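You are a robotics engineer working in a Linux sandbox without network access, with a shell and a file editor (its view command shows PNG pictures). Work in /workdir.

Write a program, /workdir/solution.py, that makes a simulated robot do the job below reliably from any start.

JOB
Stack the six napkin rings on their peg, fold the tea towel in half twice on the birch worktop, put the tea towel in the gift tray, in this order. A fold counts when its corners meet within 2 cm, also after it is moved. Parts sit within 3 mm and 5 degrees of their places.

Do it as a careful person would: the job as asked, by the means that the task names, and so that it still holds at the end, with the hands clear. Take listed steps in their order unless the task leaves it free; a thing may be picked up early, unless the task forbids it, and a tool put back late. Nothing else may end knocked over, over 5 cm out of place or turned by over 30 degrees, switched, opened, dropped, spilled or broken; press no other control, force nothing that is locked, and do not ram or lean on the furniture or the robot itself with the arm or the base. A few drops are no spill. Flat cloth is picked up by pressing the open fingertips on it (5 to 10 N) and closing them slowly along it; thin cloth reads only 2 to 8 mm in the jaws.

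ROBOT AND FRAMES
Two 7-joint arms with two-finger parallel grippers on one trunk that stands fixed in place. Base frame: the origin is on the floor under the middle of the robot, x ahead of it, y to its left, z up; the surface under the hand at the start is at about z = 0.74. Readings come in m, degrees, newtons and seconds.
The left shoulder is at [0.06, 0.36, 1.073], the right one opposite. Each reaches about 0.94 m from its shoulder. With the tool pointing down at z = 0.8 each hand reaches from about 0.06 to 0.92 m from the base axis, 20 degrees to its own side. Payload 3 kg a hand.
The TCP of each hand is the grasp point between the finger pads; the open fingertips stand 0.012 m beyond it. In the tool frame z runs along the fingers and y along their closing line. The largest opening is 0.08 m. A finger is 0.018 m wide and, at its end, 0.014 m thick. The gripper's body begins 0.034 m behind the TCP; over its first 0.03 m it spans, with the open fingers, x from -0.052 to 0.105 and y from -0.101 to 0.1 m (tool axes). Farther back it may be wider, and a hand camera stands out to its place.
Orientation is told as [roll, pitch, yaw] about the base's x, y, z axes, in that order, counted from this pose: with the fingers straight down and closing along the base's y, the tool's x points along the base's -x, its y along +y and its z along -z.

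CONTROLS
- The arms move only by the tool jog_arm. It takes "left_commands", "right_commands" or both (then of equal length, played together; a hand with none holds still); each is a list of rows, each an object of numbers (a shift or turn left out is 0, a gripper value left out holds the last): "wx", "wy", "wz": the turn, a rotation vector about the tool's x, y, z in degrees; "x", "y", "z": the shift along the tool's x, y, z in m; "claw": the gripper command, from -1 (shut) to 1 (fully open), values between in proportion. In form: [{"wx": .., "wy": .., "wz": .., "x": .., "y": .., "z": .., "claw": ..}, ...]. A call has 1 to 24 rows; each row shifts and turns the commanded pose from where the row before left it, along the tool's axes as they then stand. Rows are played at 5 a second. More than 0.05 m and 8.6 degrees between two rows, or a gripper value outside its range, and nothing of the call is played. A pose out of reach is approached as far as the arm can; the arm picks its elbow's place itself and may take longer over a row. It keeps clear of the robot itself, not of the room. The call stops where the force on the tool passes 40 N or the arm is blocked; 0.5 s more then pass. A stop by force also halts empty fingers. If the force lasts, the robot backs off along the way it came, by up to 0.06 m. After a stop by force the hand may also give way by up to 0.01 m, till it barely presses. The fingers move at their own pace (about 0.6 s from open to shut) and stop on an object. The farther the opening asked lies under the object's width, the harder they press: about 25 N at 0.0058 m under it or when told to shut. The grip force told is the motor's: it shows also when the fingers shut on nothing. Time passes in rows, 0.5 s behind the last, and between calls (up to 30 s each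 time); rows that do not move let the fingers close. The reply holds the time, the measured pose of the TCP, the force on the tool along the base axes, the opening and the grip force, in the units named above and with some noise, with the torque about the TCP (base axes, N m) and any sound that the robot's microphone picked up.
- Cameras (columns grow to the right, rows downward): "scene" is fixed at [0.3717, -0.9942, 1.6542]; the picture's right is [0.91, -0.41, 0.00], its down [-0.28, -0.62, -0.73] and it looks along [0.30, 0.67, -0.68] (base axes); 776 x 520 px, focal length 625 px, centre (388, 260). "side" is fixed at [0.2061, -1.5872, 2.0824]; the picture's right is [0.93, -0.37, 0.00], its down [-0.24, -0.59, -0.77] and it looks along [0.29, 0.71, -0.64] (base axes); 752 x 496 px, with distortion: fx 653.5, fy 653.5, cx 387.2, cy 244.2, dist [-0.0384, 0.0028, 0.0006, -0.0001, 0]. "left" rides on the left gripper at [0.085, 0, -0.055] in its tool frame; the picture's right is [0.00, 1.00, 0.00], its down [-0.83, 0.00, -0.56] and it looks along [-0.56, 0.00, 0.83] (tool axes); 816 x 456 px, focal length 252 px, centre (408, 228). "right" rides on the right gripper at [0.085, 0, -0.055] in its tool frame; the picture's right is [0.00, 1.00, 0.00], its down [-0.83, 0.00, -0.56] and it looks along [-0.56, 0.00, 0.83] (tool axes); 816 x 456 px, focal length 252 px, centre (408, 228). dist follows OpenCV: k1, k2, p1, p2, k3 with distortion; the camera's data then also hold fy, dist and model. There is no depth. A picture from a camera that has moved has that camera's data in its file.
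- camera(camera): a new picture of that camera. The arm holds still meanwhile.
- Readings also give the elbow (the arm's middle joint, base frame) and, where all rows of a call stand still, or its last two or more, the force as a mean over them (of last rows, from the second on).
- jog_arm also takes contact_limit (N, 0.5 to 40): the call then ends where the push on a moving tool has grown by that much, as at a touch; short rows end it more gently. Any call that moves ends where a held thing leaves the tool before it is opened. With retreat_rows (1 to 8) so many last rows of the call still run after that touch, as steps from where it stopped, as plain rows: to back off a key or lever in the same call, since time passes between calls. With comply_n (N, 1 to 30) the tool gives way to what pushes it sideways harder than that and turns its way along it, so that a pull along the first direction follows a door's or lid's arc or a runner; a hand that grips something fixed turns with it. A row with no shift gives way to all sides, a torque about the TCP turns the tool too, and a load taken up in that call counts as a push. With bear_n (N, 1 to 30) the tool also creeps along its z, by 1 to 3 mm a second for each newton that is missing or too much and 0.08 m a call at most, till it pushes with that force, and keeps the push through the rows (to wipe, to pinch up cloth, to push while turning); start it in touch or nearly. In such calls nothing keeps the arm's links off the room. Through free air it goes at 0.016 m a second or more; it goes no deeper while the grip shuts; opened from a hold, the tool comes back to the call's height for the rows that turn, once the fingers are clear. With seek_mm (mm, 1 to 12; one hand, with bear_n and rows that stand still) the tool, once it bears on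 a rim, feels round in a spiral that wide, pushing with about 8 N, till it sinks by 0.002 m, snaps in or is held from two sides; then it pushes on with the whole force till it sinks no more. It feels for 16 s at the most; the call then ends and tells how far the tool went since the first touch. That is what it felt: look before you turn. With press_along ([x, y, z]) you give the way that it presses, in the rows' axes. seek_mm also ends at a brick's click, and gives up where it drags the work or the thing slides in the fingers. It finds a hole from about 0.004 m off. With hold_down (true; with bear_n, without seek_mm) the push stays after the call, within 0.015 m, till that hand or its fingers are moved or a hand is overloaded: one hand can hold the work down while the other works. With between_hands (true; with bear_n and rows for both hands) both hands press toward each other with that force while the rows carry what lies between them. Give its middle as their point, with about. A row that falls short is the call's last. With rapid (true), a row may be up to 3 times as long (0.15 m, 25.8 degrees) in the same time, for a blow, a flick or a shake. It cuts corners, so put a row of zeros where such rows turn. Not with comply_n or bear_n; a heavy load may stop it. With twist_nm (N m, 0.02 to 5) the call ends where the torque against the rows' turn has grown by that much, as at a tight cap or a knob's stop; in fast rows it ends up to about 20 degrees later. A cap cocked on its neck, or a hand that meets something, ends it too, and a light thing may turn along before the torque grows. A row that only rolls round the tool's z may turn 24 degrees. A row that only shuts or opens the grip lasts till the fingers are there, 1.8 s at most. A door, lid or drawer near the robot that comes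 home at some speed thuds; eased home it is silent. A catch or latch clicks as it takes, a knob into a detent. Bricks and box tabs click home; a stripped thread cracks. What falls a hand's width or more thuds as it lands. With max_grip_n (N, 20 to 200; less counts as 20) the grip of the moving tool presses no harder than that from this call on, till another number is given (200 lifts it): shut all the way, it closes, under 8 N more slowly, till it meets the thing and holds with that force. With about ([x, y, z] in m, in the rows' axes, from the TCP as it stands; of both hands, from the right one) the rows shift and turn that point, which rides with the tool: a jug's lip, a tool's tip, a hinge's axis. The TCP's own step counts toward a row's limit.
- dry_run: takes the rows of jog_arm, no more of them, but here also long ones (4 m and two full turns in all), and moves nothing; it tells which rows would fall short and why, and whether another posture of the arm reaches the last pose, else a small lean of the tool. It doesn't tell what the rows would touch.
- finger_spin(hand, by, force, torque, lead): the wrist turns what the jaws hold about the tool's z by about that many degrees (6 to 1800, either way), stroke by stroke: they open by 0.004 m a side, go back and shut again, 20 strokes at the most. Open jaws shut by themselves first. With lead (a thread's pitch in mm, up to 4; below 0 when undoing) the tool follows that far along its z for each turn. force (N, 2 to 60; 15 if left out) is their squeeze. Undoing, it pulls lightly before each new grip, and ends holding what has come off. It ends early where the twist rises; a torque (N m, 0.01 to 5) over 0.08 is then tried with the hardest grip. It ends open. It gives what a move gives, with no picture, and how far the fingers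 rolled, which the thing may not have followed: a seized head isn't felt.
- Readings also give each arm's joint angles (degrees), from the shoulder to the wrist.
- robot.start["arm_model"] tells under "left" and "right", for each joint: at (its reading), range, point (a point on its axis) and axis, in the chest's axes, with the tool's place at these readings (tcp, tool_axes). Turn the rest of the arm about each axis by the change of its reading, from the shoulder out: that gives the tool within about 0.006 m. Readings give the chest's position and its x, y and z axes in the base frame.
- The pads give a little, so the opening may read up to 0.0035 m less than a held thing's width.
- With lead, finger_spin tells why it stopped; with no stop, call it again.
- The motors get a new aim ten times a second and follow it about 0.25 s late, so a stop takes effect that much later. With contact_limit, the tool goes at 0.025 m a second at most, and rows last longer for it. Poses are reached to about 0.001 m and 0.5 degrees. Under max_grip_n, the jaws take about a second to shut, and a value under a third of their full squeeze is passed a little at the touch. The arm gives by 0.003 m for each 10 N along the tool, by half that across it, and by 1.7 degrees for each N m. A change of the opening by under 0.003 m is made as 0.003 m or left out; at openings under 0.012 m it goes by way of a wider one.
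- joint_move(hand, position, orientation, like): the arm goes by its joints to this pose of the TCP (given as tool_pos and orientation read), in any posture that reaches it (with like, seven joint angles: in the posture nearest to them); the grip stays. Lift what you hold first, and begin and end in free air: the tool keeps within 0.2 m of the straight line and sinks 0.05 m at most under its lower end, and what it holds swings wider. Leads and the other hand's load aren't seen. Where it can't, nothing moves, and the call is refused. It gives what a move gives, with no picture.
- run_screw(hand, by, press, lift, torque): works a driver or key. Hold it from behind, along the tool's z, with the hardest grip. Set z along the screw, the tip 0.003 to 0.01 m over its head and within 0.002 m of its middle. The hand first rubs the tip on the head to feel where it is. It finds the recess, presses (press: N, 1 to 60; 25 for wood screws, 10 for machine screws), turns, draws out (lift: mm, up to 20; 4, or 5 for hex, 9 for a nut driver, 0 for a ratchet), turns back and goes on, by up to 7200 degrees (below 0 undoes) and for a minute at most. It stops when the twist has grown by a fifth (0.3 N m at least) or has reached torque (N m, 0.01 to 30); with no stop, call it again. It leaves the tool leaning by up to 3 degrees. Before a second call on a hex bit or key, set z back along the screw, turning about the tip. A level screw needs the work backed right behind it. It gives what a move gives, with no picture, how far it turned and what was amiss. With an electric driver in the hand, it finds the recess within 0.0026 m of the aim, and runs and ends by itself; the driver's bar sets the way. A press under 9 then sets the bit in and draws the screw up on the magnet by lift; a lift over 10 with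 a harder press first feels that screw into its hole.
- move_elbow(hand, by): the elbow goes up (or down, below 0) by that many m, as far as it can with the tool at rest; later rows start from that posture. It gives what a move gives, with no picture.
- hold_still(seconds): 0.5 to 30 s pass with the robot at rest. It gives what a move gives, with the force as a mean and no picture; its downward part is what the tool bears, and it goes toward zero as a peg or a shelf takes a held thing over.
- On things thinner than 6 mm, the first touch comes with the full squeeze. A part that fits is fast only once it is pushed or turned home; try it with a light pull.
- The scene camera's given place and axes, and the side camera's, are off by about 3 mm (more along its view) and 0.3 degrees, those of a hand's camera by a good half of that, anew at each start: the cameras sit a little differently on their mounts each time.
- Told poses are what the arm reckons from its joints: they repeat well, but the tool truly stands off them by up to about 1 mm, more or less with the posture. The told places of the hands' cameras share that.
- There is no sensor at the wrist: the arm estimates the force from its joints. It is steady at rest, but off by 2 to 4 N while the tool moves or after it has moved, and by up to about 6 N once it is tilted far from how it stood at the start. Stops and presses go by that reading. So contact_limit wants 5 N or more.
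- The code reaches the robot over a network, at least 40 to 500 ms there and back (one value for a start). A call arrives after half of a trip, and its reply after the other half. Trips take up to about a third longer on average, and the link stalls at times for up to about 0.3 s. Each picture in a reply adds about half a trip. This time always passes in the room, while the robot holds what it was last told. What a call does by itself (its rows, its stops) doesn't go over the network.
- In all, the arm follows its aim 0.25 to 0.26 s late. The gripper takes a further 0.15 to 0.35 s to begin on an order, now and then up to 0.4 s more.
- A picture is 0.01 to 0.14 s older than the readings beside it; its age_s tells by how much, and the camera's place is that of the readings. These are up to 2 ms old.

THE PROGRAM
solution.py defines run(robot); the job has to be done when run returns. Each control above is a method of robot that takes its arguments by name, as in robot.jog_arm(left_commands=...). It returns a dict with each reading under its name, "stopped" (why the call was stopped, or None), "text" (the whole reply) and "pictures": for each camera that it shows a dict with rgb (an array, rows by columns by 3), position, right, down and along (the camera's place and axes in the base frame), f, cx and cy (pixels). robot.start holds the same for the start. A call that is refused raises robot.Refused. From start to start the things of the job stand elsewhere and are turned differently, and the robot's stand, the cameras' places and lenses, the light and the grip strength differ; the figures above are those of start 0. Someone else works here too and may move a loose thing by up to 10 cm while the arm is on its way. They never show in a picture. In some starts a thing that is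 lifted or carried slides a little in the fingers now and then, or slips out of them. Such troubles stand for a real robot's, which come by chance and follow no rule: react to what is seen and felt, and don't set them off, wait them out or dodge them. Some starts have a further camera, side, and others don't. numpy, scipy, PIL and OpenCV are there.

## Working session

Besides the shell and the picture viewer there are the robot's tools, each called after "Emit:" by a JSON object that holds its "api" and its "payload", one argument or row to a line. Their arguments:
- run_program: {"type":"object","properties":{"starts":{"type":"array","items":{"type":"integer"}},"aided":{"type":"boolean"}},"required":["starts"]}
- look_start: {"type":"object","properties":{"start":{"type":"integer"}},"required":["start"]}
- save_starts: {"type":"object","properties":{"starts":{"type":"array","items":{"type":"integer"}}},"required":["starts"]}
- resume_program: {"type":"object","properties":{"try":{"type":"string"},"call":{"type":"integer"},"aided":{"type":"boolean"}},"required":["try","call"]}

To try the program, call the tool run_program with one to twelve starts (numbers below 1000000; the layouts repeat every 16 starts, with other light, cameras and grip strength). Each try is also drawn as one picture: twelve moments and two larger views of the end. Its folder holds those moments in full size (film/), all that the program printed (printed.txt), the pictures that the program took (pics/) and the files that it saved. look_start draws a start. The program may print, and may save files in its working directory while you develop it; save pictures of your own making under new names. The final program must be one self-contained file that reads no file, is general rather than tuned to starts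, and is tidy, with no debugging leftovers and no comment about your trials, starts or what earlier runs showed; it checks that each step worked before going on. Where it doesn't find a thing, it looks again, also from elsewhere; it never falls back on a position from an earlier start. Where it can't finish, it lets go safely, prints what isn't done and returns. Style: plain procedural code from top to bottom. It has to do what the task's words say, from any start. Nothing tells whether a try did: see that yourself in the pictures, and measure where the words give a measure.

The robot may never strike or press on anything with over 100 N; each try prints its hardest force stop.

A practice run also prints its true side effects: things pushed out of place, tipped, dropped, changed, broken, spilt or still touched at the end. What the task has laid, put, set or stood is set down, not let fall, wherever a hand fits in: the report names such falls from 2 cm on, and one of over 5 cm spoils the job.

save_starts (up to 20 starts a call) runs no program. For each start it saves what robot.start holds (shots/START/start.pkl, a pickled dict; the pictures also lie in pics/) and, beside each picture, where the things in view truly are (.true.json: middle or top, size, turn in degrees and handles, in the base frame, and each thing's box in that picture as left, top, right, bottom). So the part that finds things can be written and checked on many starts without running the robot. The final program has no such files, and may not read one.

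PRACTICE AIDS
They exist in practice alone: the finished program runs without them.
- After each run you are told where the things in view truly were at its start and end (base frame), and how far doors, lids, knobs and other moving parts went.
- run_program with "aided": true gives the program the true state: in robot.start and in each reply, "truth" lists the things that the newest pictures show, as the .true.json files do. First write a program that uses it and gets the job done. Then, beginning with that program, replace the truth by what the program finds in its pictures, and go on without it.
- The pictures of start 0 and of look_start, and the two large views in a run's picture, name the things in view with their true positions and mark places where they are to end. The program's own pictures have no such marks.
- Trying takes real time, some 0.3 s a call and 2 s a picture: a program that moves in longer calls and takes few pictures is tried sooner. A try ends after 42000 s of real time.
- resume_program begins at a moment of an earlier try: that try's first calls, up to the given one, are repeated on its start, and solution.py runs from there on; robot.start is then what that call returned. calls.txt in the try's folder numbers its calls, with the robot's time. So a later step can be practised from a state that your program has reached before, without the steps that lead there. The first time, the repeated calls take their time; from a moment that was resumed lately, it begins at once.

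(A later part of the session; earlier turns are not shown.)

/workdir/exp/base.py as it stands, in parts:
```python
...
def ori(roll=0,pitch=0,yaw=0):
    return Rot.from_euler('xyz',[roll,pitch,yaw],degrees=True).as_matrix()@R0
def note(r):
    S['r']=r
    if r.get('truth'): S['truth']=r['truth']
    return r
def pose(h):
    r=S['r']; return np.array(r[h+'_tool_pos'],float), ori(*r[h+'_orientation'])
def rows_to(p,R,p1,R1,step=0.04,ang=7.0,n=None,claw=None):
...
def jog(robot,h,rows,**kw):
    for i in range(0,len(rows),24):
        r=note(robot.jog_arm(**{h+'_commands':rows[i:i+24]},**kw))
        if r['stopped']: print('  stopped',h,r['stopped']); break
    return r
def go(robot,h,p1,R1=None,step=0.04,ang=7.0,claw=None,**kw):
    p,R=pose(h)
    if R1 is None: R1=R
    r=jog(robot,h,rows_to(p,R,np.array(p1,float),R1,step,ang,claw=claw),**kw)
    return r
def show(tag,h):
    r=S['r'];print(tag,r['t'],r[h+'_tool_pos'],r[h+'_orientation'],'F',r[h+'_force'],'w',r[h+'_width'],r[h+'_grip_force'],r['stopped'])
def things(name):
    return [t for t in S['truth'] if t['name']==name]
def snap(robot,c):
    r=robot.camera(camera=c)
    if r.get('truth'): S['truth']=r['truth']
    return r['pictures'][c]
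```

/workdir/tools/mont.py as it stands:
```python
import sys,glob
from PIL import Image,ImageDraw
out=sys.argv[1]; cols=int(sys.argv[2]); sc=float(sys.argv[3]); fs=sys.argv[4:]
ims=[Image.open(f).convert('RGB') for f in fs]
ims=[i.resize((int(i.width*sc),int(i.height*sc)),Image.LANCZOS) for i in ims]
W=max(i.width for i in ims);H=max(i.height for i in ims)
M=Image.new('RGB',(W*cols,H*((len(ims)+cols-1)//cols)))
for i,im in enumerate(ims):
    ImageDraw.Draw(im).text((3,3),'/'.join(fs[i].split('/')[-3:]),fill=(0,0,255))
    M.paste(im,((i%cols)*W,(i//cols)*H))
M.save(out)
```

View /workdir/view/a.png

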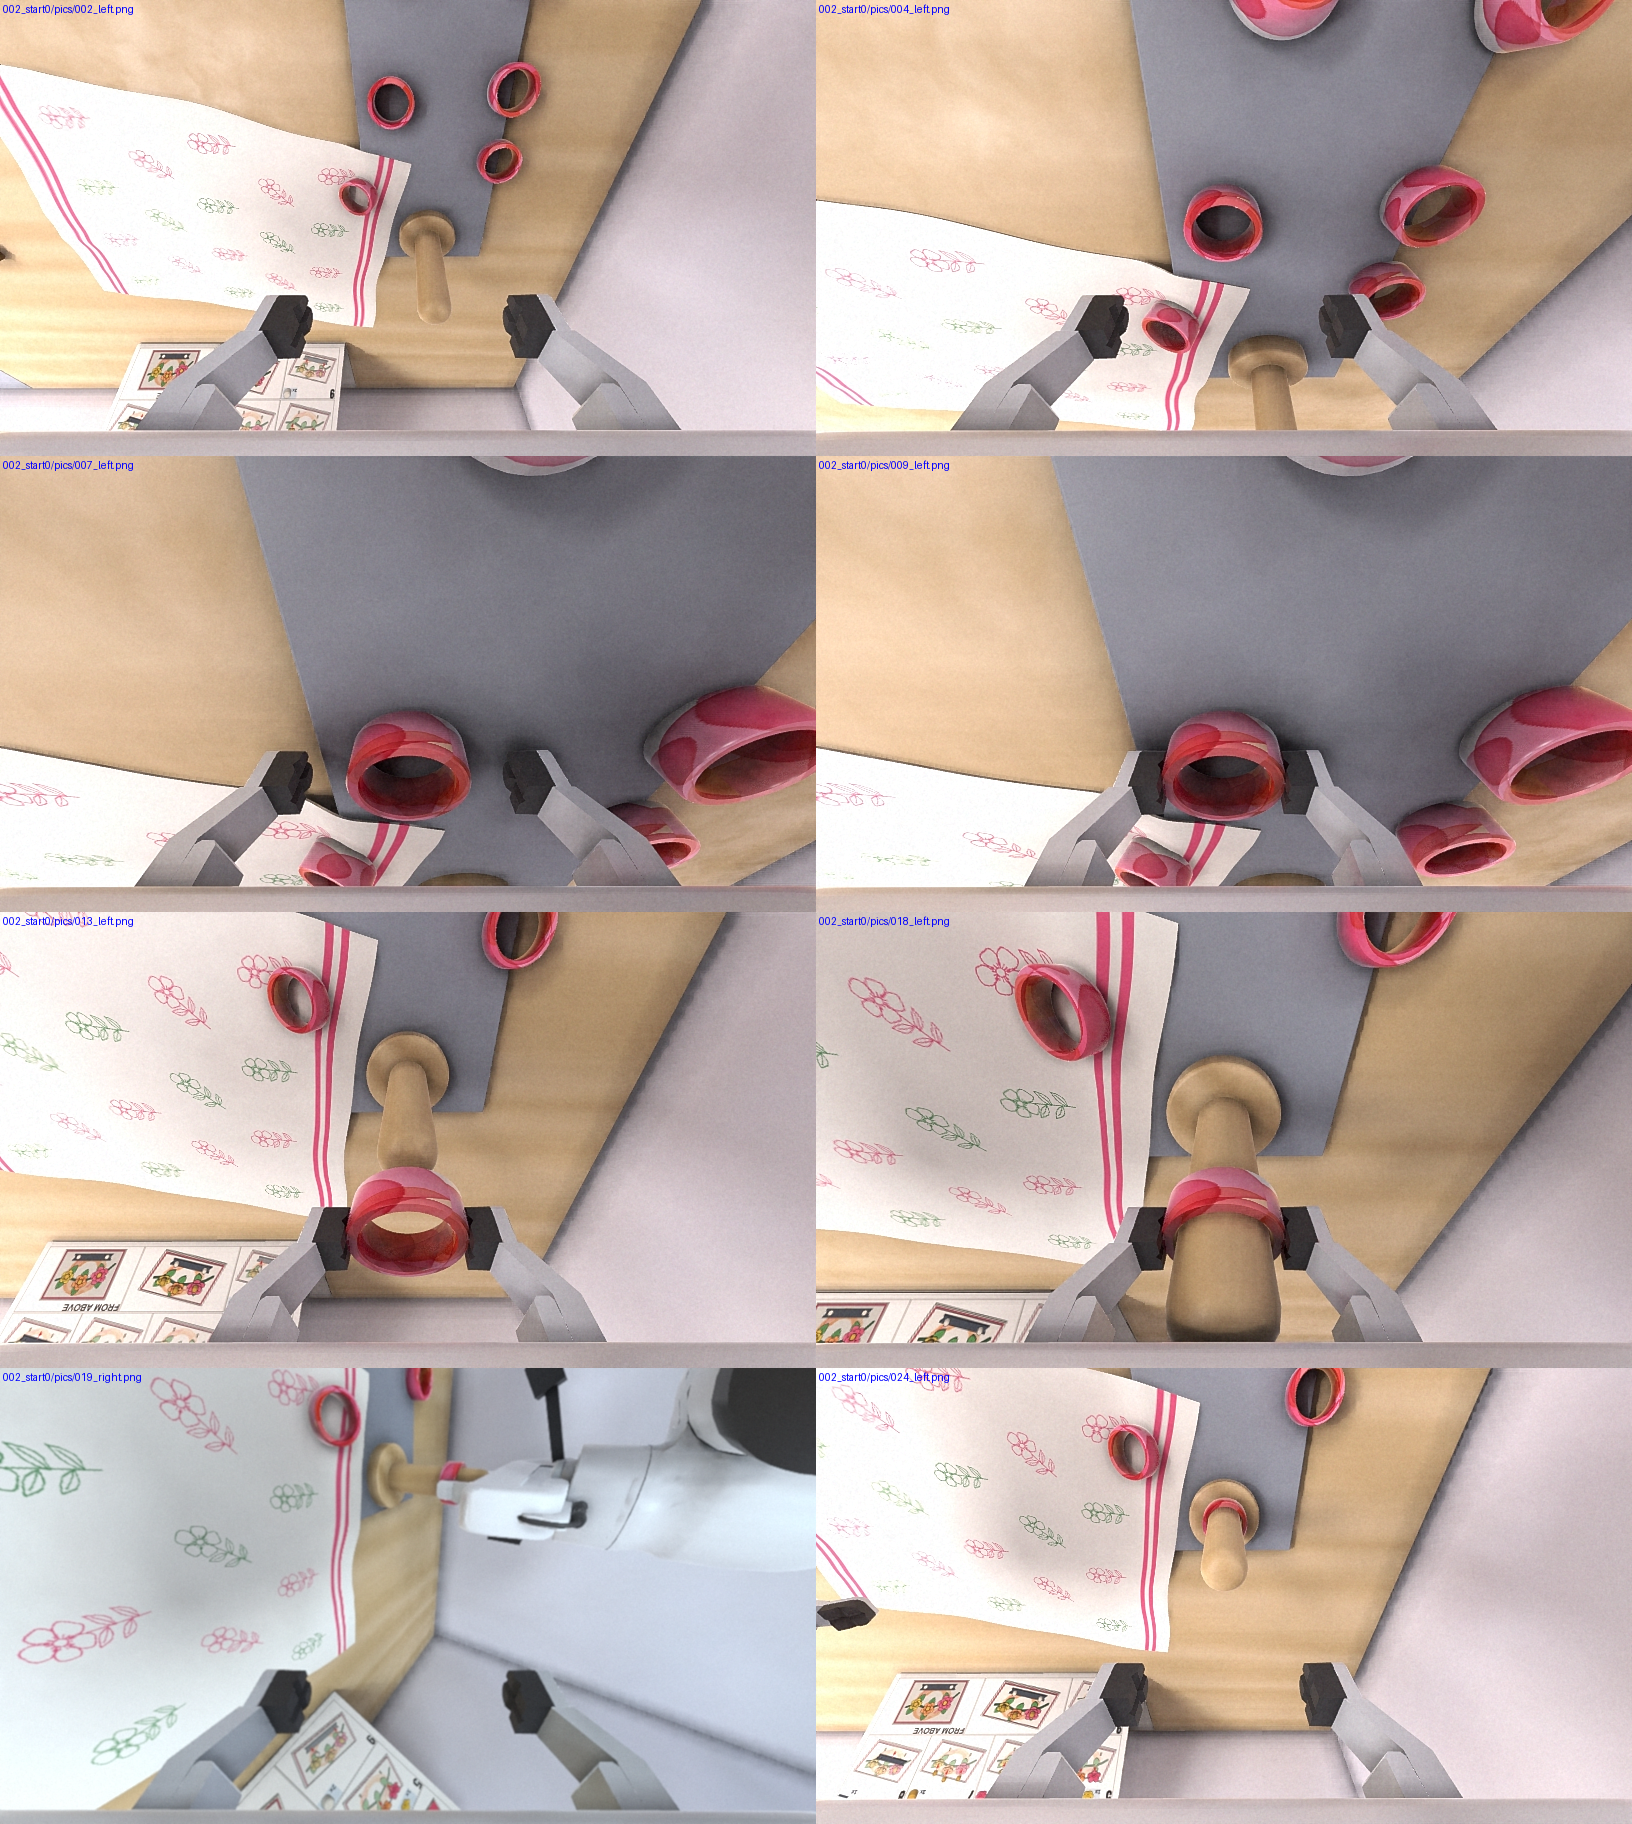

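```bash
cd /workdir; cat >> exp/base.py <<'E'
def towel():
    t=things('tea towel')
    if not t: return None
    return np.array(t[0]['own_corners'])
def tw(robot,tag=''):
    snap(robot,'scene'); t=things('tea towel'); print('TOWEL',tag,t)
def cl(w): return w/0.04-1
def go2(robot,pl,Rl,pr,Rr,step=0.03,ang=7.0,**kw):
    a,A=pose('left'); b,B=pose('right')
    Rl=A if Rl is None else Rl; Rr=B if Rr is None else Rr
    n=max(len(rows_to(a,A,np.array(pl),Rl,step,ang)),len(rows_to(b,B,np.array(pr),Rr,step,ang)))
    L=rows_to(a,A,np.array(pl),Rl,n=n);Rw=rows_to(b,B,np.array(pr),Rr,n=n)
    for i in range(0,n,24):
        r=note(robot.jog_arm(left_commands=L[i:i+24],right_commands=Rw[i:i+24],**kw))
        if r['stopped']: print('  stopped',r['stopped']); break
def path2(robot,PL,PR,**kw):
    out={}
    for h,P in (('left',PL),('right',PR)):
        if P is None: continue
        p,R=pose(h); rows=[]
        for q,Q in P:
            Q=R if Q is None else Q
            rows+=rows_to(p,R,np.array(q),Q,n=1); p,R=np.array(q),Q
        out[h+'_commands']=rows
    n=len(rows)
    for i in range(0,n,24):
        r=note(robot.jog_arm(**{k:v[i:i+24] for k,v in out.items()},**kw))
        if r['stopped']: print('  stopped',r['stopped']); break
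def pinch(robot,h,xy,R,w=0.05,f=7,n=10):
    go(robot,h,[xy[0],xy[1],0.80],R,claw=cl(w))
    go(robot,h,[xy[0],xy[1],0.76],R,step=0.02)
    show('pre',h)
    jog(robot,h,[{}]*5,bear_n=f); show('bear',h)
    jog(robot,h,[dict(claw=float(c)) for c in np.linspace(cl(w),-1,n+1)[1:]]+[{}]*2,bear_n=f); show('pinched',h)
E
cat > exp/e2.py <<'E'
def run(robot):
    note(robot.start)
    C=towel(); print(C)
    o=np.argsort(C[:,1]); Rr=C[o[:2]]; m=Rr.mean(0)
    g=m[:2]+[-0.02,0.04]
    go(robot,'right',[g[0],g[1],0.9],ori(0,0,0)); snap(robot,'right')
    pinch(robot,'right',g,ori(0,0,0)); snap(robot,'right'); tw(robot,'pinched')
    go(robot,'right',[g[0],g[1],0.765],step=0.005); show('lift','right'); snap(robot,'right')
    go(robot,'right',[g[0]-0.1,g[1]-0.08,0.765],step=0.012); show('drag','right'); snap(robot,'right'); tw(robot,'dragged')
    go(robot,'right',[g[0]-0.1,g[1]-0.08,0.756],step=0.005)
    jog(robot,'right',[dict(claw=float(c)) for c in np.linspace(-1,cl(0.05),6)[1:]]+[{}]*2); snap(robot,'right')
    go(robot,'right',[g[0]-0.1,g[1]-0.08,0.95]); snap(robot,'right'); tw(robot,'released')
E
cat exp/base.py exp/e2.py > solution.py
```

```text
(no output)
```

Emit:
{"api": "run_program", "payload": {
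  "starts": [10],
  "aided": true
}}

```text
start 10: the program ran to its end; ended at 25 s after 19 calls; force stops 0; side effects: none; picture: runs/003_start10/film.png
truly, at the start (base frame, m): napkin ring middle [0.302, 0.423, 0.758], turned 164.0 degrees; napkin ring middle [0.28, 0.531, 0.754], turned 173.0 degrees; napkin ring middle [0.397, 0.393, 0.758], turned -40.0 degrees; napkin ring middle [0.404, 0.497, 0.758], turned -60.0 degrees; napkin ring middle [0.469, 0.359, 0.754], turned -175.0 degrees; napkin ring middle [0.483, 0.531, 0.758], turned 170.0 degrees; tea towel middle [0.664, 0.173, 0.741], its own corners [[0.82, 0.418, 0.741], [0.484, 0.395, 0.752], [0.512, -0.063, 0.741], [0.845, -0.041, 0.747]], 100% lying open; birch worktop top [0.648, 0.09, 0.74], turned -90.0 degrees; gift tray top [0.5, -0.344, 0.744], turned -96.0 degrees; wooden peg middle [0.57, 0.455, 0.818], turned -90.0 degrees; ring board middle [0.453, 0.455, 0.744], turned -90.0 degrees
truly, at the end (base frame, m): napkin ring middle [0.302, 0.423, 0.758], turned 164.0 degrees; napkin ring middle [0.28, 0.531, 0.754], turned 173.0 degrees; napkin ring middle [0.397, 0.393, 0.758], turned -40.0 degrees; napkin ring middle [0.404, 0.497, 0.758], turned -60.0 degrees; napkin ring middle [0.469, 0.359, 0.754], turned -174.0 degrees; napkin ring middle [0.483, 0.532, 0.758], turned 170.0 degrees; tea towel middle [0.609, 0.076, 0.741], its own corners [[0.822, 0.274, 0.741], [0.491, 0.337, 0.741], [0.41, -0.116, 0.741], [0.726, -0.177, 0.741]], 100% lying open; birch worktop top [0.648, 0.09, 0.74], turned -90.0 degrees; gift tray top [0.5, -0.344, 0.744], turned -96.0 degrees; wooden peg middle [0.57, 0.455, 0.818], turned -90.0 degrees; ring board middle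 [0.453, 0.455, 0.744], turned -90.0 degrees; gift tray middle [0.5, -0.344, 0.752], turned -96.0 degrees; card leaflet middle [0.942, 0.09, 0.873], turned -90.0 degrees
[[ 0.82   0.418  0.741]
 [ 0.484  0.395  0.752]
 [ 0.512 -0.063  0.741]
 [ 0.845 -0.041  0.747]]
pre 5.5 [0.6583, -0.0119, 0.7592] [0.0, 0.0, 0.1] F [0.0, 0.0, 0.3] w 0.05 0.0 None
bear 7.2 [0.659, -0.0117, 0.7538] [-0.1, -0.1, 0.0] F [-1.2, -0.8, 7.4] w 0.0502 0.7 None
pinched 10.8 [0.6595, -0.0121, 0.7539] [-0.1, -0.1, -0.4] F [1.0, 0.0, 5.1] w 0.0022 32.8 None
TOWEL pinched [{'name': 'tea towel', 'centre': [0.664, 0.16, 0.741], 'corners': [[0.49, 0.379, 0.753], [0.525, -0.076, 0.741], [0.838, -0.057, 0.741], [0.818, 0.403, 0.741]], 'top_z': 0.755, 'own_corners': [[0.818, 0.403, 0.741], [0.49, 0.379, 0.753], [0.525, -0.076, 0.741], [0.838, -0.057, 0.741]], 'lies_open': 0.98}]
lift 12.8 [0.6575, -0.0122, 0.7613] [-0.1, -0.1, -0.4] F [0.3, -0.7, -0.5] w 0.0019 32.6 None
drag 16.1 [0.5586, -0.0921, 0.7643] [-0.1, -0.1, -0.4] F [0.7, -0.3, -0.8] w 0.0019 33.0 None
TOWEL dragged [{'name': 'tea towel', 'centre': [0.609, 0.077, 0.742], 'corners': [[0.414, -0.116, 0.741], [0.72, -0.175, 0.741], [0.822, 0.274, 0.741], [0.491, 0.337, 0.741]], 'top_z': 0.765, 'own_corners': [[0.822, 0.274, 0.741], [0.491, 0.337, 0.741], [0.414, -0.116, 0.741], [0.72, -0.175, 0.741]], 'lies_open': 0.98}]
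TOWEL released [{'name': 'tea towel', 'centre': [0.609, 0.076, 0.741], 'corners': [[0.41, -0.116, 0.741], [0.726, -0.177, 0.741], [0.822, 0.274, 0.741], [0.491, 0.337, 0.741]], 'top_z': 0.755, 'own_corners': [[0.822, 0.274, 0.741], [0.491, 0.337, 0.741], [0.41, -0.116, 0.741], [0.726, -0.177, 0.741]], 'lies_open': 1.0}]
```

```bash
cd /workdir; P=runs/003_start10/pics; python3 tools/mont.py view/a.png 2 1 $(ls $P/*.png | grep -v 000_ | head -10)
```

```text
(no output)
```

View /workdir/view/a.png

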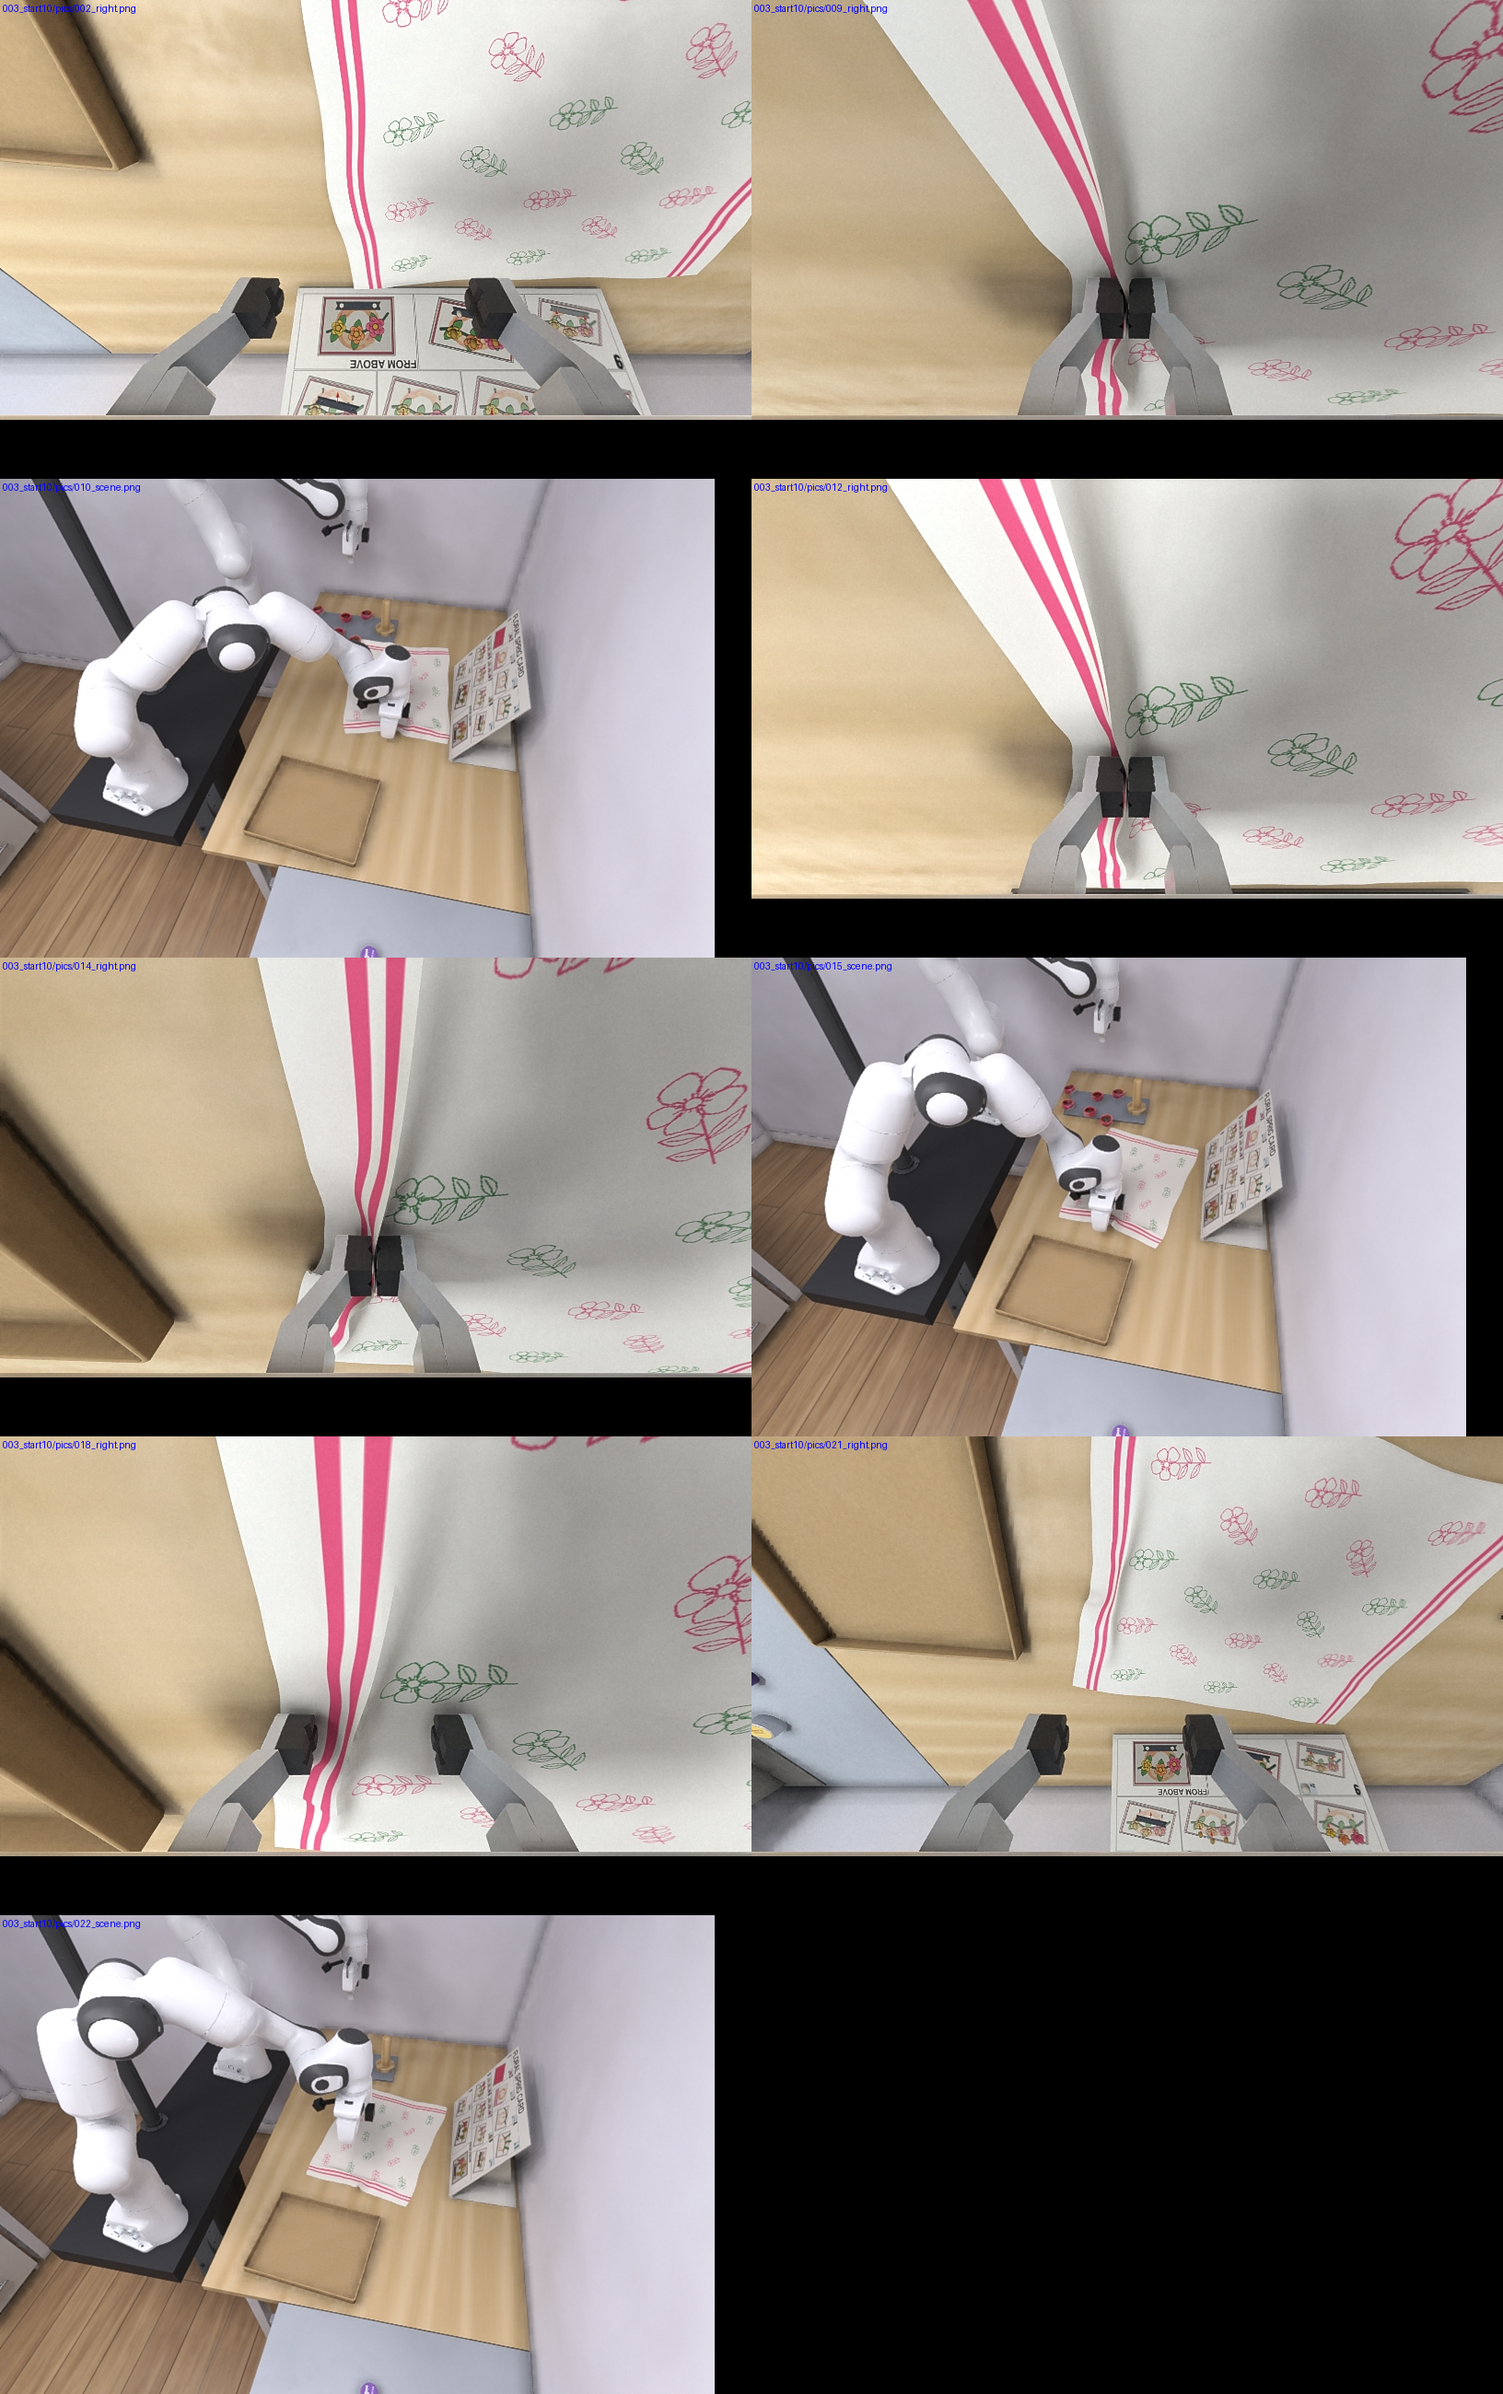

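```bash
cd /workdir; cat >> exp/base.py <<'E'
def order(C):
    # near-right, far-right, far-left, near-left
    m=C.mean(0); a=np.arctan2(C[:,1]-m[1],C[:,0]-m[0]); return C[np.argsort(a)]
def tw(robot,tag=''):
    snap(robot,'scene'); t=things('tea towel')
    if not t: print('TOWEL',tag,None); return
    t=t[0]; C=np.array(t['own_corners']); D=[round(1000*np.linalg.norm(C[i]-C[j])) for i,j in ((0,1),(2,3),(0,3),(1,2),(0,2),(1,3))]
    print('TOWEL',tag,t['own_corners'],'top',t['top_z'],'open',t.get('lies_open'),'d',D,{k:v for k,v in t.items() if k not in('own_corners','top_z','lies_open','name','centre','corners')})
    return C
def rz(a):
    a=np.radians(a); return np.array([[np.cos(a),-np.sin(a)],[np.sin(a),np.cos(a)]])
def both(robot,rows,**kw):
    r=note(robot.jog_arm(left_commands=rows,right_commands=rows,**kw))
    if r['stopped']: print('  stopped',r['stopped'])
E
cat > exp/e3.py <<'E'
def run(robot):
    note(robot.start)
    C=order(towel()); print(C)
    m=C.mean(0)[:2]; u=(C[2]+C[3]-C[0]-C[1])[:2]; yaw=np.degrees(np.arctan2(u[1],u[0]))-90
    g=m+rz(yaw)@[0,-0.17]
    go(robot,'right',[g[0],g[1],0.9],ori(0,0,yaw+90)); go(robot,'right',[g[0],g[1],0.76]); 
    jog(robot,'right',[{}]*4,bear_n=5); show('bear','right')
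    z=pose('right')[0][2]
    tgt=np.array([0.57,0.10]); g1=tgt+[0,-0.17]
    go(robot,'right',[g[0],g[1]-0.03,z],step=0.008,bear_n=5); show('drag','right'); tw(robot,'drag')
    go(robot,'right',[g1[0],g1[1],z],ori(0,0,90),step=0.008,ang=1,bear_n=5); show('drag','right'); tw(robot,'drag')
    go(robot,'right',[g1[0],g1[1],0.9]); C=order(tw(robot,'up'))
    u=(C[2]+C[3]-C[0]-C[1])[:2]; yaw=np.degrees(np.arctan2(u[1],u[0]))-90; Q=rz(yaw)
    w=0.04
    gl=C[2][:2]+Q@[-0.012,-0.025]; gr=C[1][:2]+Q@[-0.012,0.025]
    Rl=ori(0,0,yaw+90);Rr=ori(0,0,yaw+90)
    go(robot,'left',[*gl,0.95],Rl,claw=cl(w)); go(robot,'right',[*gr,0.9],Rr,claw=cl(w))
    go2(robot,[*gl,0.76],Rl,[*gr,0.76],Rr)
    both(robot,[{}]*5,bear_n=7); show('bear','left'); show('bear','right'); snap(robot,'right')
    both(robot,[dict(claw=float(c)) for c in np.linspace(cl(w),-1,11)[1:]]+[{}]*2,bear_n=7); show('p','left'); show('p','right')
    snap(robot,'right'); C=order(tw(robot,'pinched'))
    tl=C[3][:2]+Q@[0.01,-0.025]; tr=C[0][:2]+Q@[0.01,0.025]
    def arc(a,b,t): 
        return [*(a+(b-a)*(1-np.cos(t))/2), 0.757+0.008*t/np.pi+0.12*np.sin(t)]
    T=np.linspace(0,np.pi,33)[1:]
    path2(robot,[(arc(gl,tl,t),None) for t in T[:16]],[(arc(gr,tr,t),None) for t in T[:16]]); show('mid','left'); show('mid','right'); tw(robot,'mid'); snap(robot,'right')
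    path2(robot,[(arc(gl,tl,t),None) for t in T[16:]],[(arc(gr,tr,t),None) for t in T[16:]]); tw(robot,'end'); snap(robot,'right')
    both(robot,[dict(claw=float(c)) for c in np.linspace(-1,cl(0.04),6)[1:]]+[{}]*2); snap(robot,'right')
    go2(robot,[*tl,0.95],None,[*tr,0.95],None); tw(robot,'released'); snap(robot,'right')
E
cat exp/base.py exp/e3.py > solution.py
```

```text
(no output)
```

Emit:
{"api": "run_program", "payload": {
  "starts": [10],
  "aided": true
}}

```text
start 10: the program ran to its end; ended at 50 s after 28 calls; force stops 1, the hardest at 40 N; side effects: none; picture: runs/004_start10/film.png
truly, at the start (base frame, m): napkin ring middle [0.302, 0.423, 0.758], turned 164.0 degrees; napkin ring middle [0.28, 0.531, 0.754], turned 173.0 degrees; napkin ring middle [0.397, 0.393, 0.758], turned -40.0 degrees; napkin ring middle [0.404, 0.497, 0.758], turned -60.0 degrees; napkin ring middle [0.469, 0.359, 0.754], turned -175.0 degrees; napkin ring middle [0.483, 0.531, 0.758], turned 170.0 degrees; tea towel middle [0.664, 0.173, 0.741], its own corners [[0.82, 0.418, 0.741], [0.484, 0.395, 0.752], [0.512, -0.063, 0.741], [0.845, -0.041, 0.747]], 100% lying open; birch worktop top [0.648, 0.09, 0.74], turned -90.0 degrees; gift tray top [0.5, -0.344, 0.744], turned -96.0 degrees; wooden peg middle [0.57, 0.455, 0.818], turned -90.0 degrees; ring board middle [0.453, 0.455, 0.744], turned -90.0 degrees
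truly, at the end (base frame, m): napkin ring middle [0.302, 0.423, 0.758], turned 164.0 degrees; napkin ring middle [0.28, 0.531, 0.754], turned 173.0 degrees; napkin ring middle [0.397, 0.393, 0.758], turned -40.0 degrees; napkin ring middle [0.404, 0.497, 0.758], turned -60.0 degrees; napkin ring middle [0.469, 0.359, 0.754], turned -175.0 degrees; napkin ring middle [0.483, 0.532, 0.758], turned 170.0 degrees; tea towel middle [0.605, 0.088, 0.741], its own corners [[0.814, 0.286, 0.741], [0.485, 0.345, 0.741], [0.405, -0.109, 0.741], [0.74, -0.139, 0.741]], 100% lying open; birch worktop top [0.648, 0.09, 0.74], turned -90.0 degrees; gift tray top [0.5, -0.344, 0.744], turned -96.0 degrees; wooden peg middle [0.57, 0.455, 0.818], turned -90.0 degrees; ring board middle [0.453, 0.455, 0.744], turned -90.0 degrees; gift tray middle [0.5, -0.344, 0.752], turned -96.0 degrees
[[ 0.512 -0.063  0.741]
 [ 0.845 -0.041  0.747]
 [ 0.82   0.418  0.741]
 [ 0.484  0.395  0.752]]
bear 6.6 [0.6756, 0.0084, 0.7536] [-0.1, 0.0, 93.3] F [-0.1, -0.3, 3.0] w 0.0799 0.0 None
drag 8.1 [0.6752, -0.0219, 0.7538] [-0.1, -0.1, 93.2] F [-0.2, 0.5, 2.6] w 0.0799 0.0 None
TOWEL drag [[0.821, 0.389, 0.741], [0.486, 0.368, 0.741], [0.511, -0.091, 0.741], [0.846, -0.07, 0.749]] top 0.749 open 1.0 d [336, 336, 460, 460, 571, 567] {}
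drag 12.2 [0.5707, -0.0707, 0.7536] [0.1, -0.1, 90.3] F [1.7, 1.2, 4.3] w 0.0799 0.0 None
TOWEL drag [[0.814, 0.286, 0.741], [0.485, 0.345, 0.741], [0.403, -0.109, 0.741], [0.734, -0.139, 0.741]] top 0.762 open 0.99 d [334, 332, 432, 461, 570, 544] {}
TOWEL up [[0.814, 0.286, 0.741], [0.485, 0.345, 0.741], [0.403, -0.109, 0.741], [0.737, -0.14, 0.741]] top 0.761 open 1.0 d [334, 335, 433, 461, 570, 547] {}
  stopped stopped in row 7 (left hand): the force on the tool passed its limit at 40 N (the readings are from after the stop); the commanded pose is now the measured one
bear 23.9 [0.7986, 0.2634, 0.7854] [-0.5, -0.1, 79.9] F [-1.1, 0.6, 2.8] w 0.04 0.1 None
bear 23.9 [0.7295, -0.1123, 0.7777] [0.1, -0.1, 79.8] F [-0.4, 0.0, 1.1] w 0.04 0.1 None
p 33.2 [0.799, 0.2633, 0.7717] [-2.0, -0.2, 80.0] F [-6.1, 0.8, 7.2] w 0.0 25.5 None
p 33.2 [0.7302, -0.1114, 0.7536] [-0.1, -0.2, 79.8] F [0.4, -0.4, 6.3] w 0.0016 1.4 None
TOWEL pinched [[0.814, 0.286, 0.741], [0.485, 0.345, 0.741], [0.405, -0.109, 0.741], [0.738, -0.138, 0.741]] top 0.76 open 1.0 d [334, 334, 431, 461, 569, 545] {}
mid 38.6 [0.6478, 0.2906, 0.8813] [-0.3, -0.1, 79.9] F [0.6, 1.4, 0.7] w 0.0 25.8 None
mid 38.6 [0.5744, -0.1, 0.8778] [0.1, 0.0, 79.8] F [2.1, 0.6, -0.8] w 0.0 26.1 None
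TOWEL mid [[0.814, 0.286, 0.741], [0.485, 0.345, 0.741], [0.405, -0.109, 0.741], [0.74, -0.139, 0.741]] top 0.759 open 1.0 d [334, 336, 431, 461, 569, 547] {}
TOWEL end [[0.814, 0.286, 0.741], [0.485, 0.345, 0.741], [0.405, -0.109, 0.741], [0.74, -0.139, 0.741]] top 0.759 open 1.0 d [334, 336, 431, 461, 569, 547] {}
TOWEL released [[0.814, 0.286, 0.741], [0.485, 0.345, 0.741], [0.405, -0.109, 0.741], [0.74, -0.139, 0.741]] top 0.759 open 1.0 d [334, 336, 431, 461, 569, 547] {}
```

View /workdir/runs/004_start10/film.png

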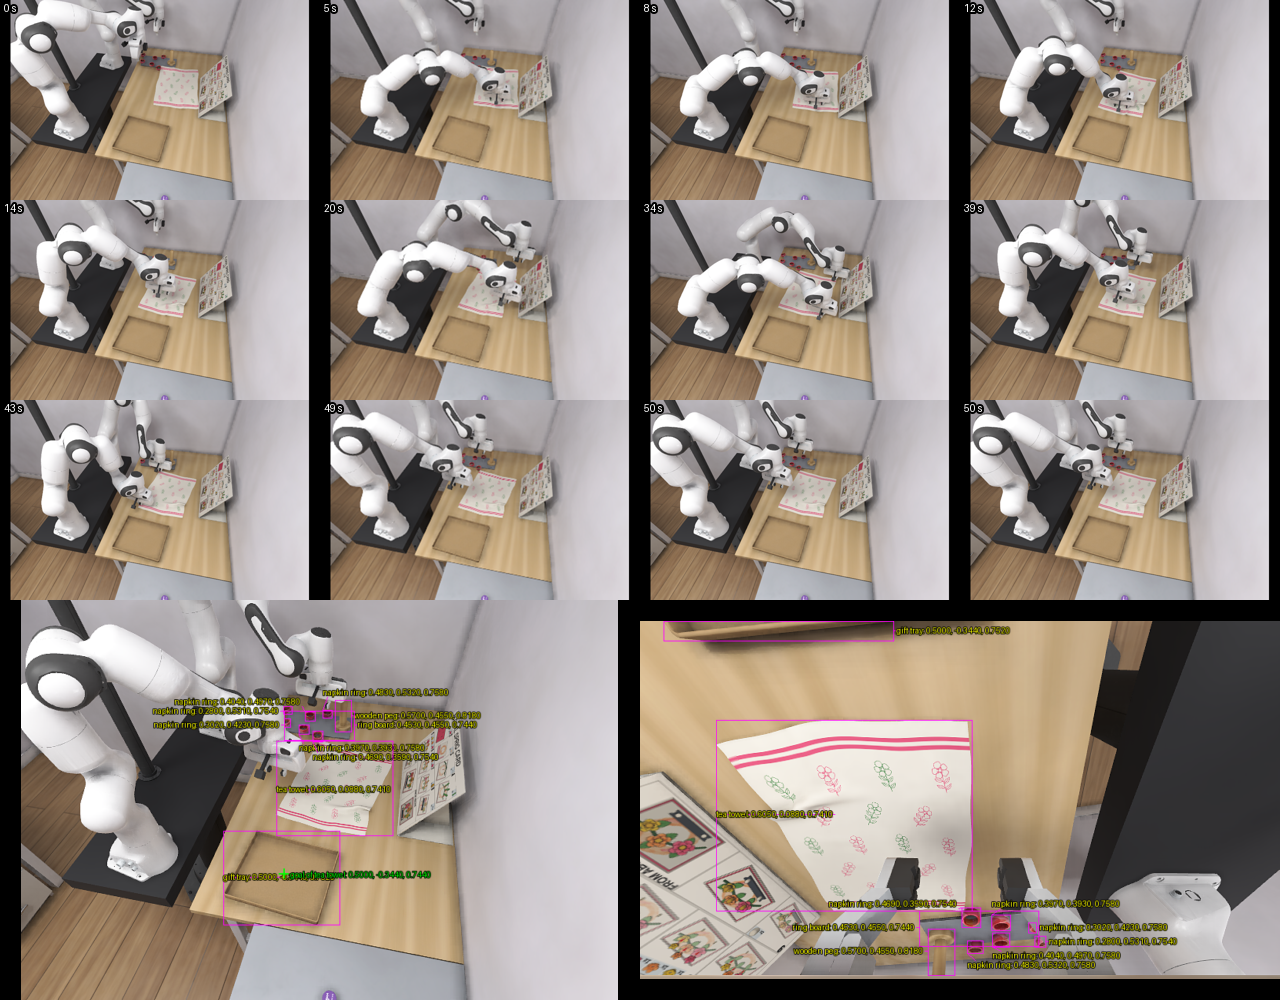

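```bash
cd /workdir; cat >> exp/base.py <<'E'
def frame(C):
    u=(C[2]+C[3]-C[0]-C[1])[:2]; yaw=np.degrees(np.arctan2(u[1],u[0]))-90
    return C.mean(0)[:2],yaw,rz(yaw)
E
cat > exp/e4.py <<'E'
def run(robot):
    note(robot.start)
    C=order(towel()); m,yaw,Q=frame(C)
    g=m+Q@[0,-0.20]
    go(robot,'right',[g[0],g[1],0.9],ori(0,0,yaw+90)); go(robot,'right',[g[0],g[1],0.76]); 
    jog(robot,'right',[{}]*4,bear_n=5); show('bear','right')
    z=pose('right')[0][2]
    g=g+Q@[0,-0.09]
    go(robot,'right',[g[0],g[1],z],step=0.01,bear_n=5); show('drag','right')
    go(robot,'right',[g[0],g[1],0.9]); C=order(tw(robot,'up')); m,yaw,Q=frame(C)
    gl=m+Q@[-0.14,0.16]; gr=m+Q@[-0.14,-0.16]
    go(robot,'left',[*gl,0.95],ori(0,0,yaw)); go(robot,'right',[*gr,0.95],ori(0,0,yaw))
    go2(robot,[*gl,0.76],None,[*gr,0.76],None)
    both(robot,[{}]*5,bear_n=5); show('bear','left'); show('bear','right')
    m=np.array([0.54,m[1]])
    go2(robot,[*(m+[-0.14,0.16]),z],ori(),[*(m+[-0.14,-0.16]),z],ori(),step=0.01,bear_n=5); show('d','left'); show('d','right')
    go2(robot,[*(m+[0,0.2]),0.95],None,[*(m+[0,-0.2]),0.95],None)
    tw(robot,'ready');snap(robot,'left');snap(robot,'right')
E
cat exp/base.py exp/e4.py > solution.py
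```

```text
(no output)
```

Emit:
{"api": "run_program", "payload": {
  "starts": [10],
  "aided": true
}}

```text
start 10: the program ran to its end; ended at 29 s after 15 calls; force stops 0; side effects: none; picture: runs/005_start10/film.png
truly, at the start (base frame, m): napkin ring middle [0.302, 0.423, 0.758], turned 164.0 degrees; napkin ring middle [0.28, 0.531, 0.754], turned 173.0 degrees; napkin ring middle [0.397, 0.393, 0.758], turned -40.0 degrees; napkin ring middle [0.404, 0.497, 0.758], turned -60.0 degrees; napkin ring middle [0.469, 0.359, 0.754], turned -175.0 degrees; napkin ring middle [0.483, 0.531, 0.758], turned 170.0 degrees; tea towel middle [0.664, 0.173, 0.741], its own corners [[0.82, 0.418, 0.741], [0.484, 0.395, 0.752], [0.512, -0.063, 0.741], [0.845, -0.041, 0.747]], 100% lying open; birch worktop top [0.648, 0.09, 0.74], turned -90.0 degrees; gift tray top [0.5, -0.344, 0.744], turned -96.0 degrees; wooden peg middle [0.57, 0.455, 0.818], turned -90.0 degrees; ring board middle [0.453, 0.455, 0.744], turned -90.0 degrees
truly, at the end (base frame, m): napkin ring middle [0.302, 0.423, 0.758], turned 164.0 degrees; napkin ring middle [0.28, 0.531, 0.754], turned 173.0 degrees; napkin ring middle [0.397, 0.393, 0.758], turned -40.0 degrees; napkin ring middle [0.404, 0.497, 0.758], turned -60.0 degrees; napkin ring middle [0.469, 0.359, 0.754], turned -174.0 degrees; napkin ring middle [0.483, 0.531, 0.758], turned 170.0 degrees; tea towel middle [0.541, 0.085, 0.741], its own corners [[0.71, 0.322, 0.741], [0.373, 0.318, 0.741], [0.376, -0.141, 0.741], [0.713, -0.139, 0.741]], 100% lying open; birch worktop top [0.648, 0.09, 0.74], turned -90.0 degrees; gift tray top [0.5, -0.344, 0.744], turned -96.0 degrees; wooden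 peg middle [0.57, 0.455, 0.818], turned -90.0 degrees; ring board middle [0.453, 0.455, 0.744], turned -90.0 degrees; gift tray middle [0.5, -0.344, 0.752], turned -96.0 degrees
bear 6.5 [0.6771, -0.0227, 0.7535] [-0.1, 0.0, 93.1] F [-0.4, 0.1, 3.4] w 0.0799 0.0 None
drag 9.0 [0.6825, -0.1118, 0.754] [-0.1, 0.0, 93.1] F [-0.5, 1.1, 3.8] w 0.0799 0.1 None
TOWEL up [[0.825, 0.33, 0.741], [0.489, 0.308, 0.741], [0.517, -0.151, 0.741], [0.85, -0.123, 0.754]] top 0.754 open 1.0 d [337, 334, 454, 460, 571, 562] {}
bear 21.8 [0.521, 0.2427, 0.7544] [-0.1, 0.1, 3.4] F [0.3, 1.0, 1.9] w 0.0799 0.2 None
bear 21.8 [0.539, -0.0776, 0.7537] [0.0, 0.2, 3.5] F [-0.5, -0.8, 5.6] w 0.0799 0.1 None
d 25.3 [0.401, 0.2502, 0.7538] [0.1, -0.4, 0.1] F [2.4, 0.5, 3.7] w 0.0799 0.1 None
d 25.3 [0.4009, -0.0683, 0.7541] [0.0, -0.3, -0.2] F [0.9, 0.2, 4.1] w 0.0799 0.1 None
TOWEL ready [[0.71, 0.322, 0.741], [0.373, 0.318, 0.741], [0.376, -0.141, 0.741], [0.713, -0.139, 0.741]] top 0.743 open 1.0 d [337, 337, 461, 459, 571, 570] {}
```

```bash
cd /workdir; cat > exp/e5.py <<'E'
def run(robot):
    note(robot.start)
    C=order(tw(robot,'s')); m,yaw,Q=frame(C)
    w=0.04
    gl=C[2][:2]+Q@[-0.028,-0.025]; gr=C[1][:2]+Q@[-0.014,0.025]
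    Rl=ori(0,0,yaw+90);Rr=ori(0,0,yaw+90)
    go(robot,'left',[*gl,0.95],Rl,claw=cl(w)); go(robot,'right',[*gr,0.9],Rr,claw=cl(w))
    go2(robot,[*gl,0.757],Rl,[*gr,0.757],Rr)
    both(robot,[{}]*6,bear_n=7); show('bear','left'); show('bear','right'); snap(robot,'left'); snap(robot,'right')
    both(robot,[dict(claw=float(c)) for c in np.linspace(cl(w),-1,11)[1:]]+[{}]*2,bear_n=7); show('p','left'); show('p','right')
    snap(robot,'left'); snap(robot,'right'); C=order(tw(robot,'pinched'))
    tl=C[3][:2]+Q@[0.015,-0.025]; tr=C[0][:2]+Q@[0.015,0.025]
    def arc(a,b,t): 
        return [*(a+(b-a)*(1-np.cos(t))/2), 0.757+0.008*t/np.pi+0.12*np.sin(t)]
    T=np.linspace(0,np.pi,33)[1:]
    path2(robot,[(arc(gl,tl,t),None) for t in T[:16]],[(arc(gr,tr,t),None) for t in T[:16]]); show('mid','left'); show('mid','right'); tw(robot,'mid')
    path2(robot,[(arc(gl,tl,t),None) for t in T[16:]],[(arc(gr,tr,t),None) for t in T[16:]]); tw(robot,'end'); snap(robot,'left'); snap(robot,'right')
    both(robot,[dict(claw=float(c)) for c in np.linspace(-1,cl(0.04),6)[1:]]+[{}]*2); snap(robot,'left'); snap(robot,'right')
    go2(robot,[*tl,0.9],None,[*tr,0.9],None); tw(robot,'released'); snap(robot,'left'); snap(robot,'right')
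E
cat exp/base.py exp/e5.py > solution.py
```

```text
(no output)
```

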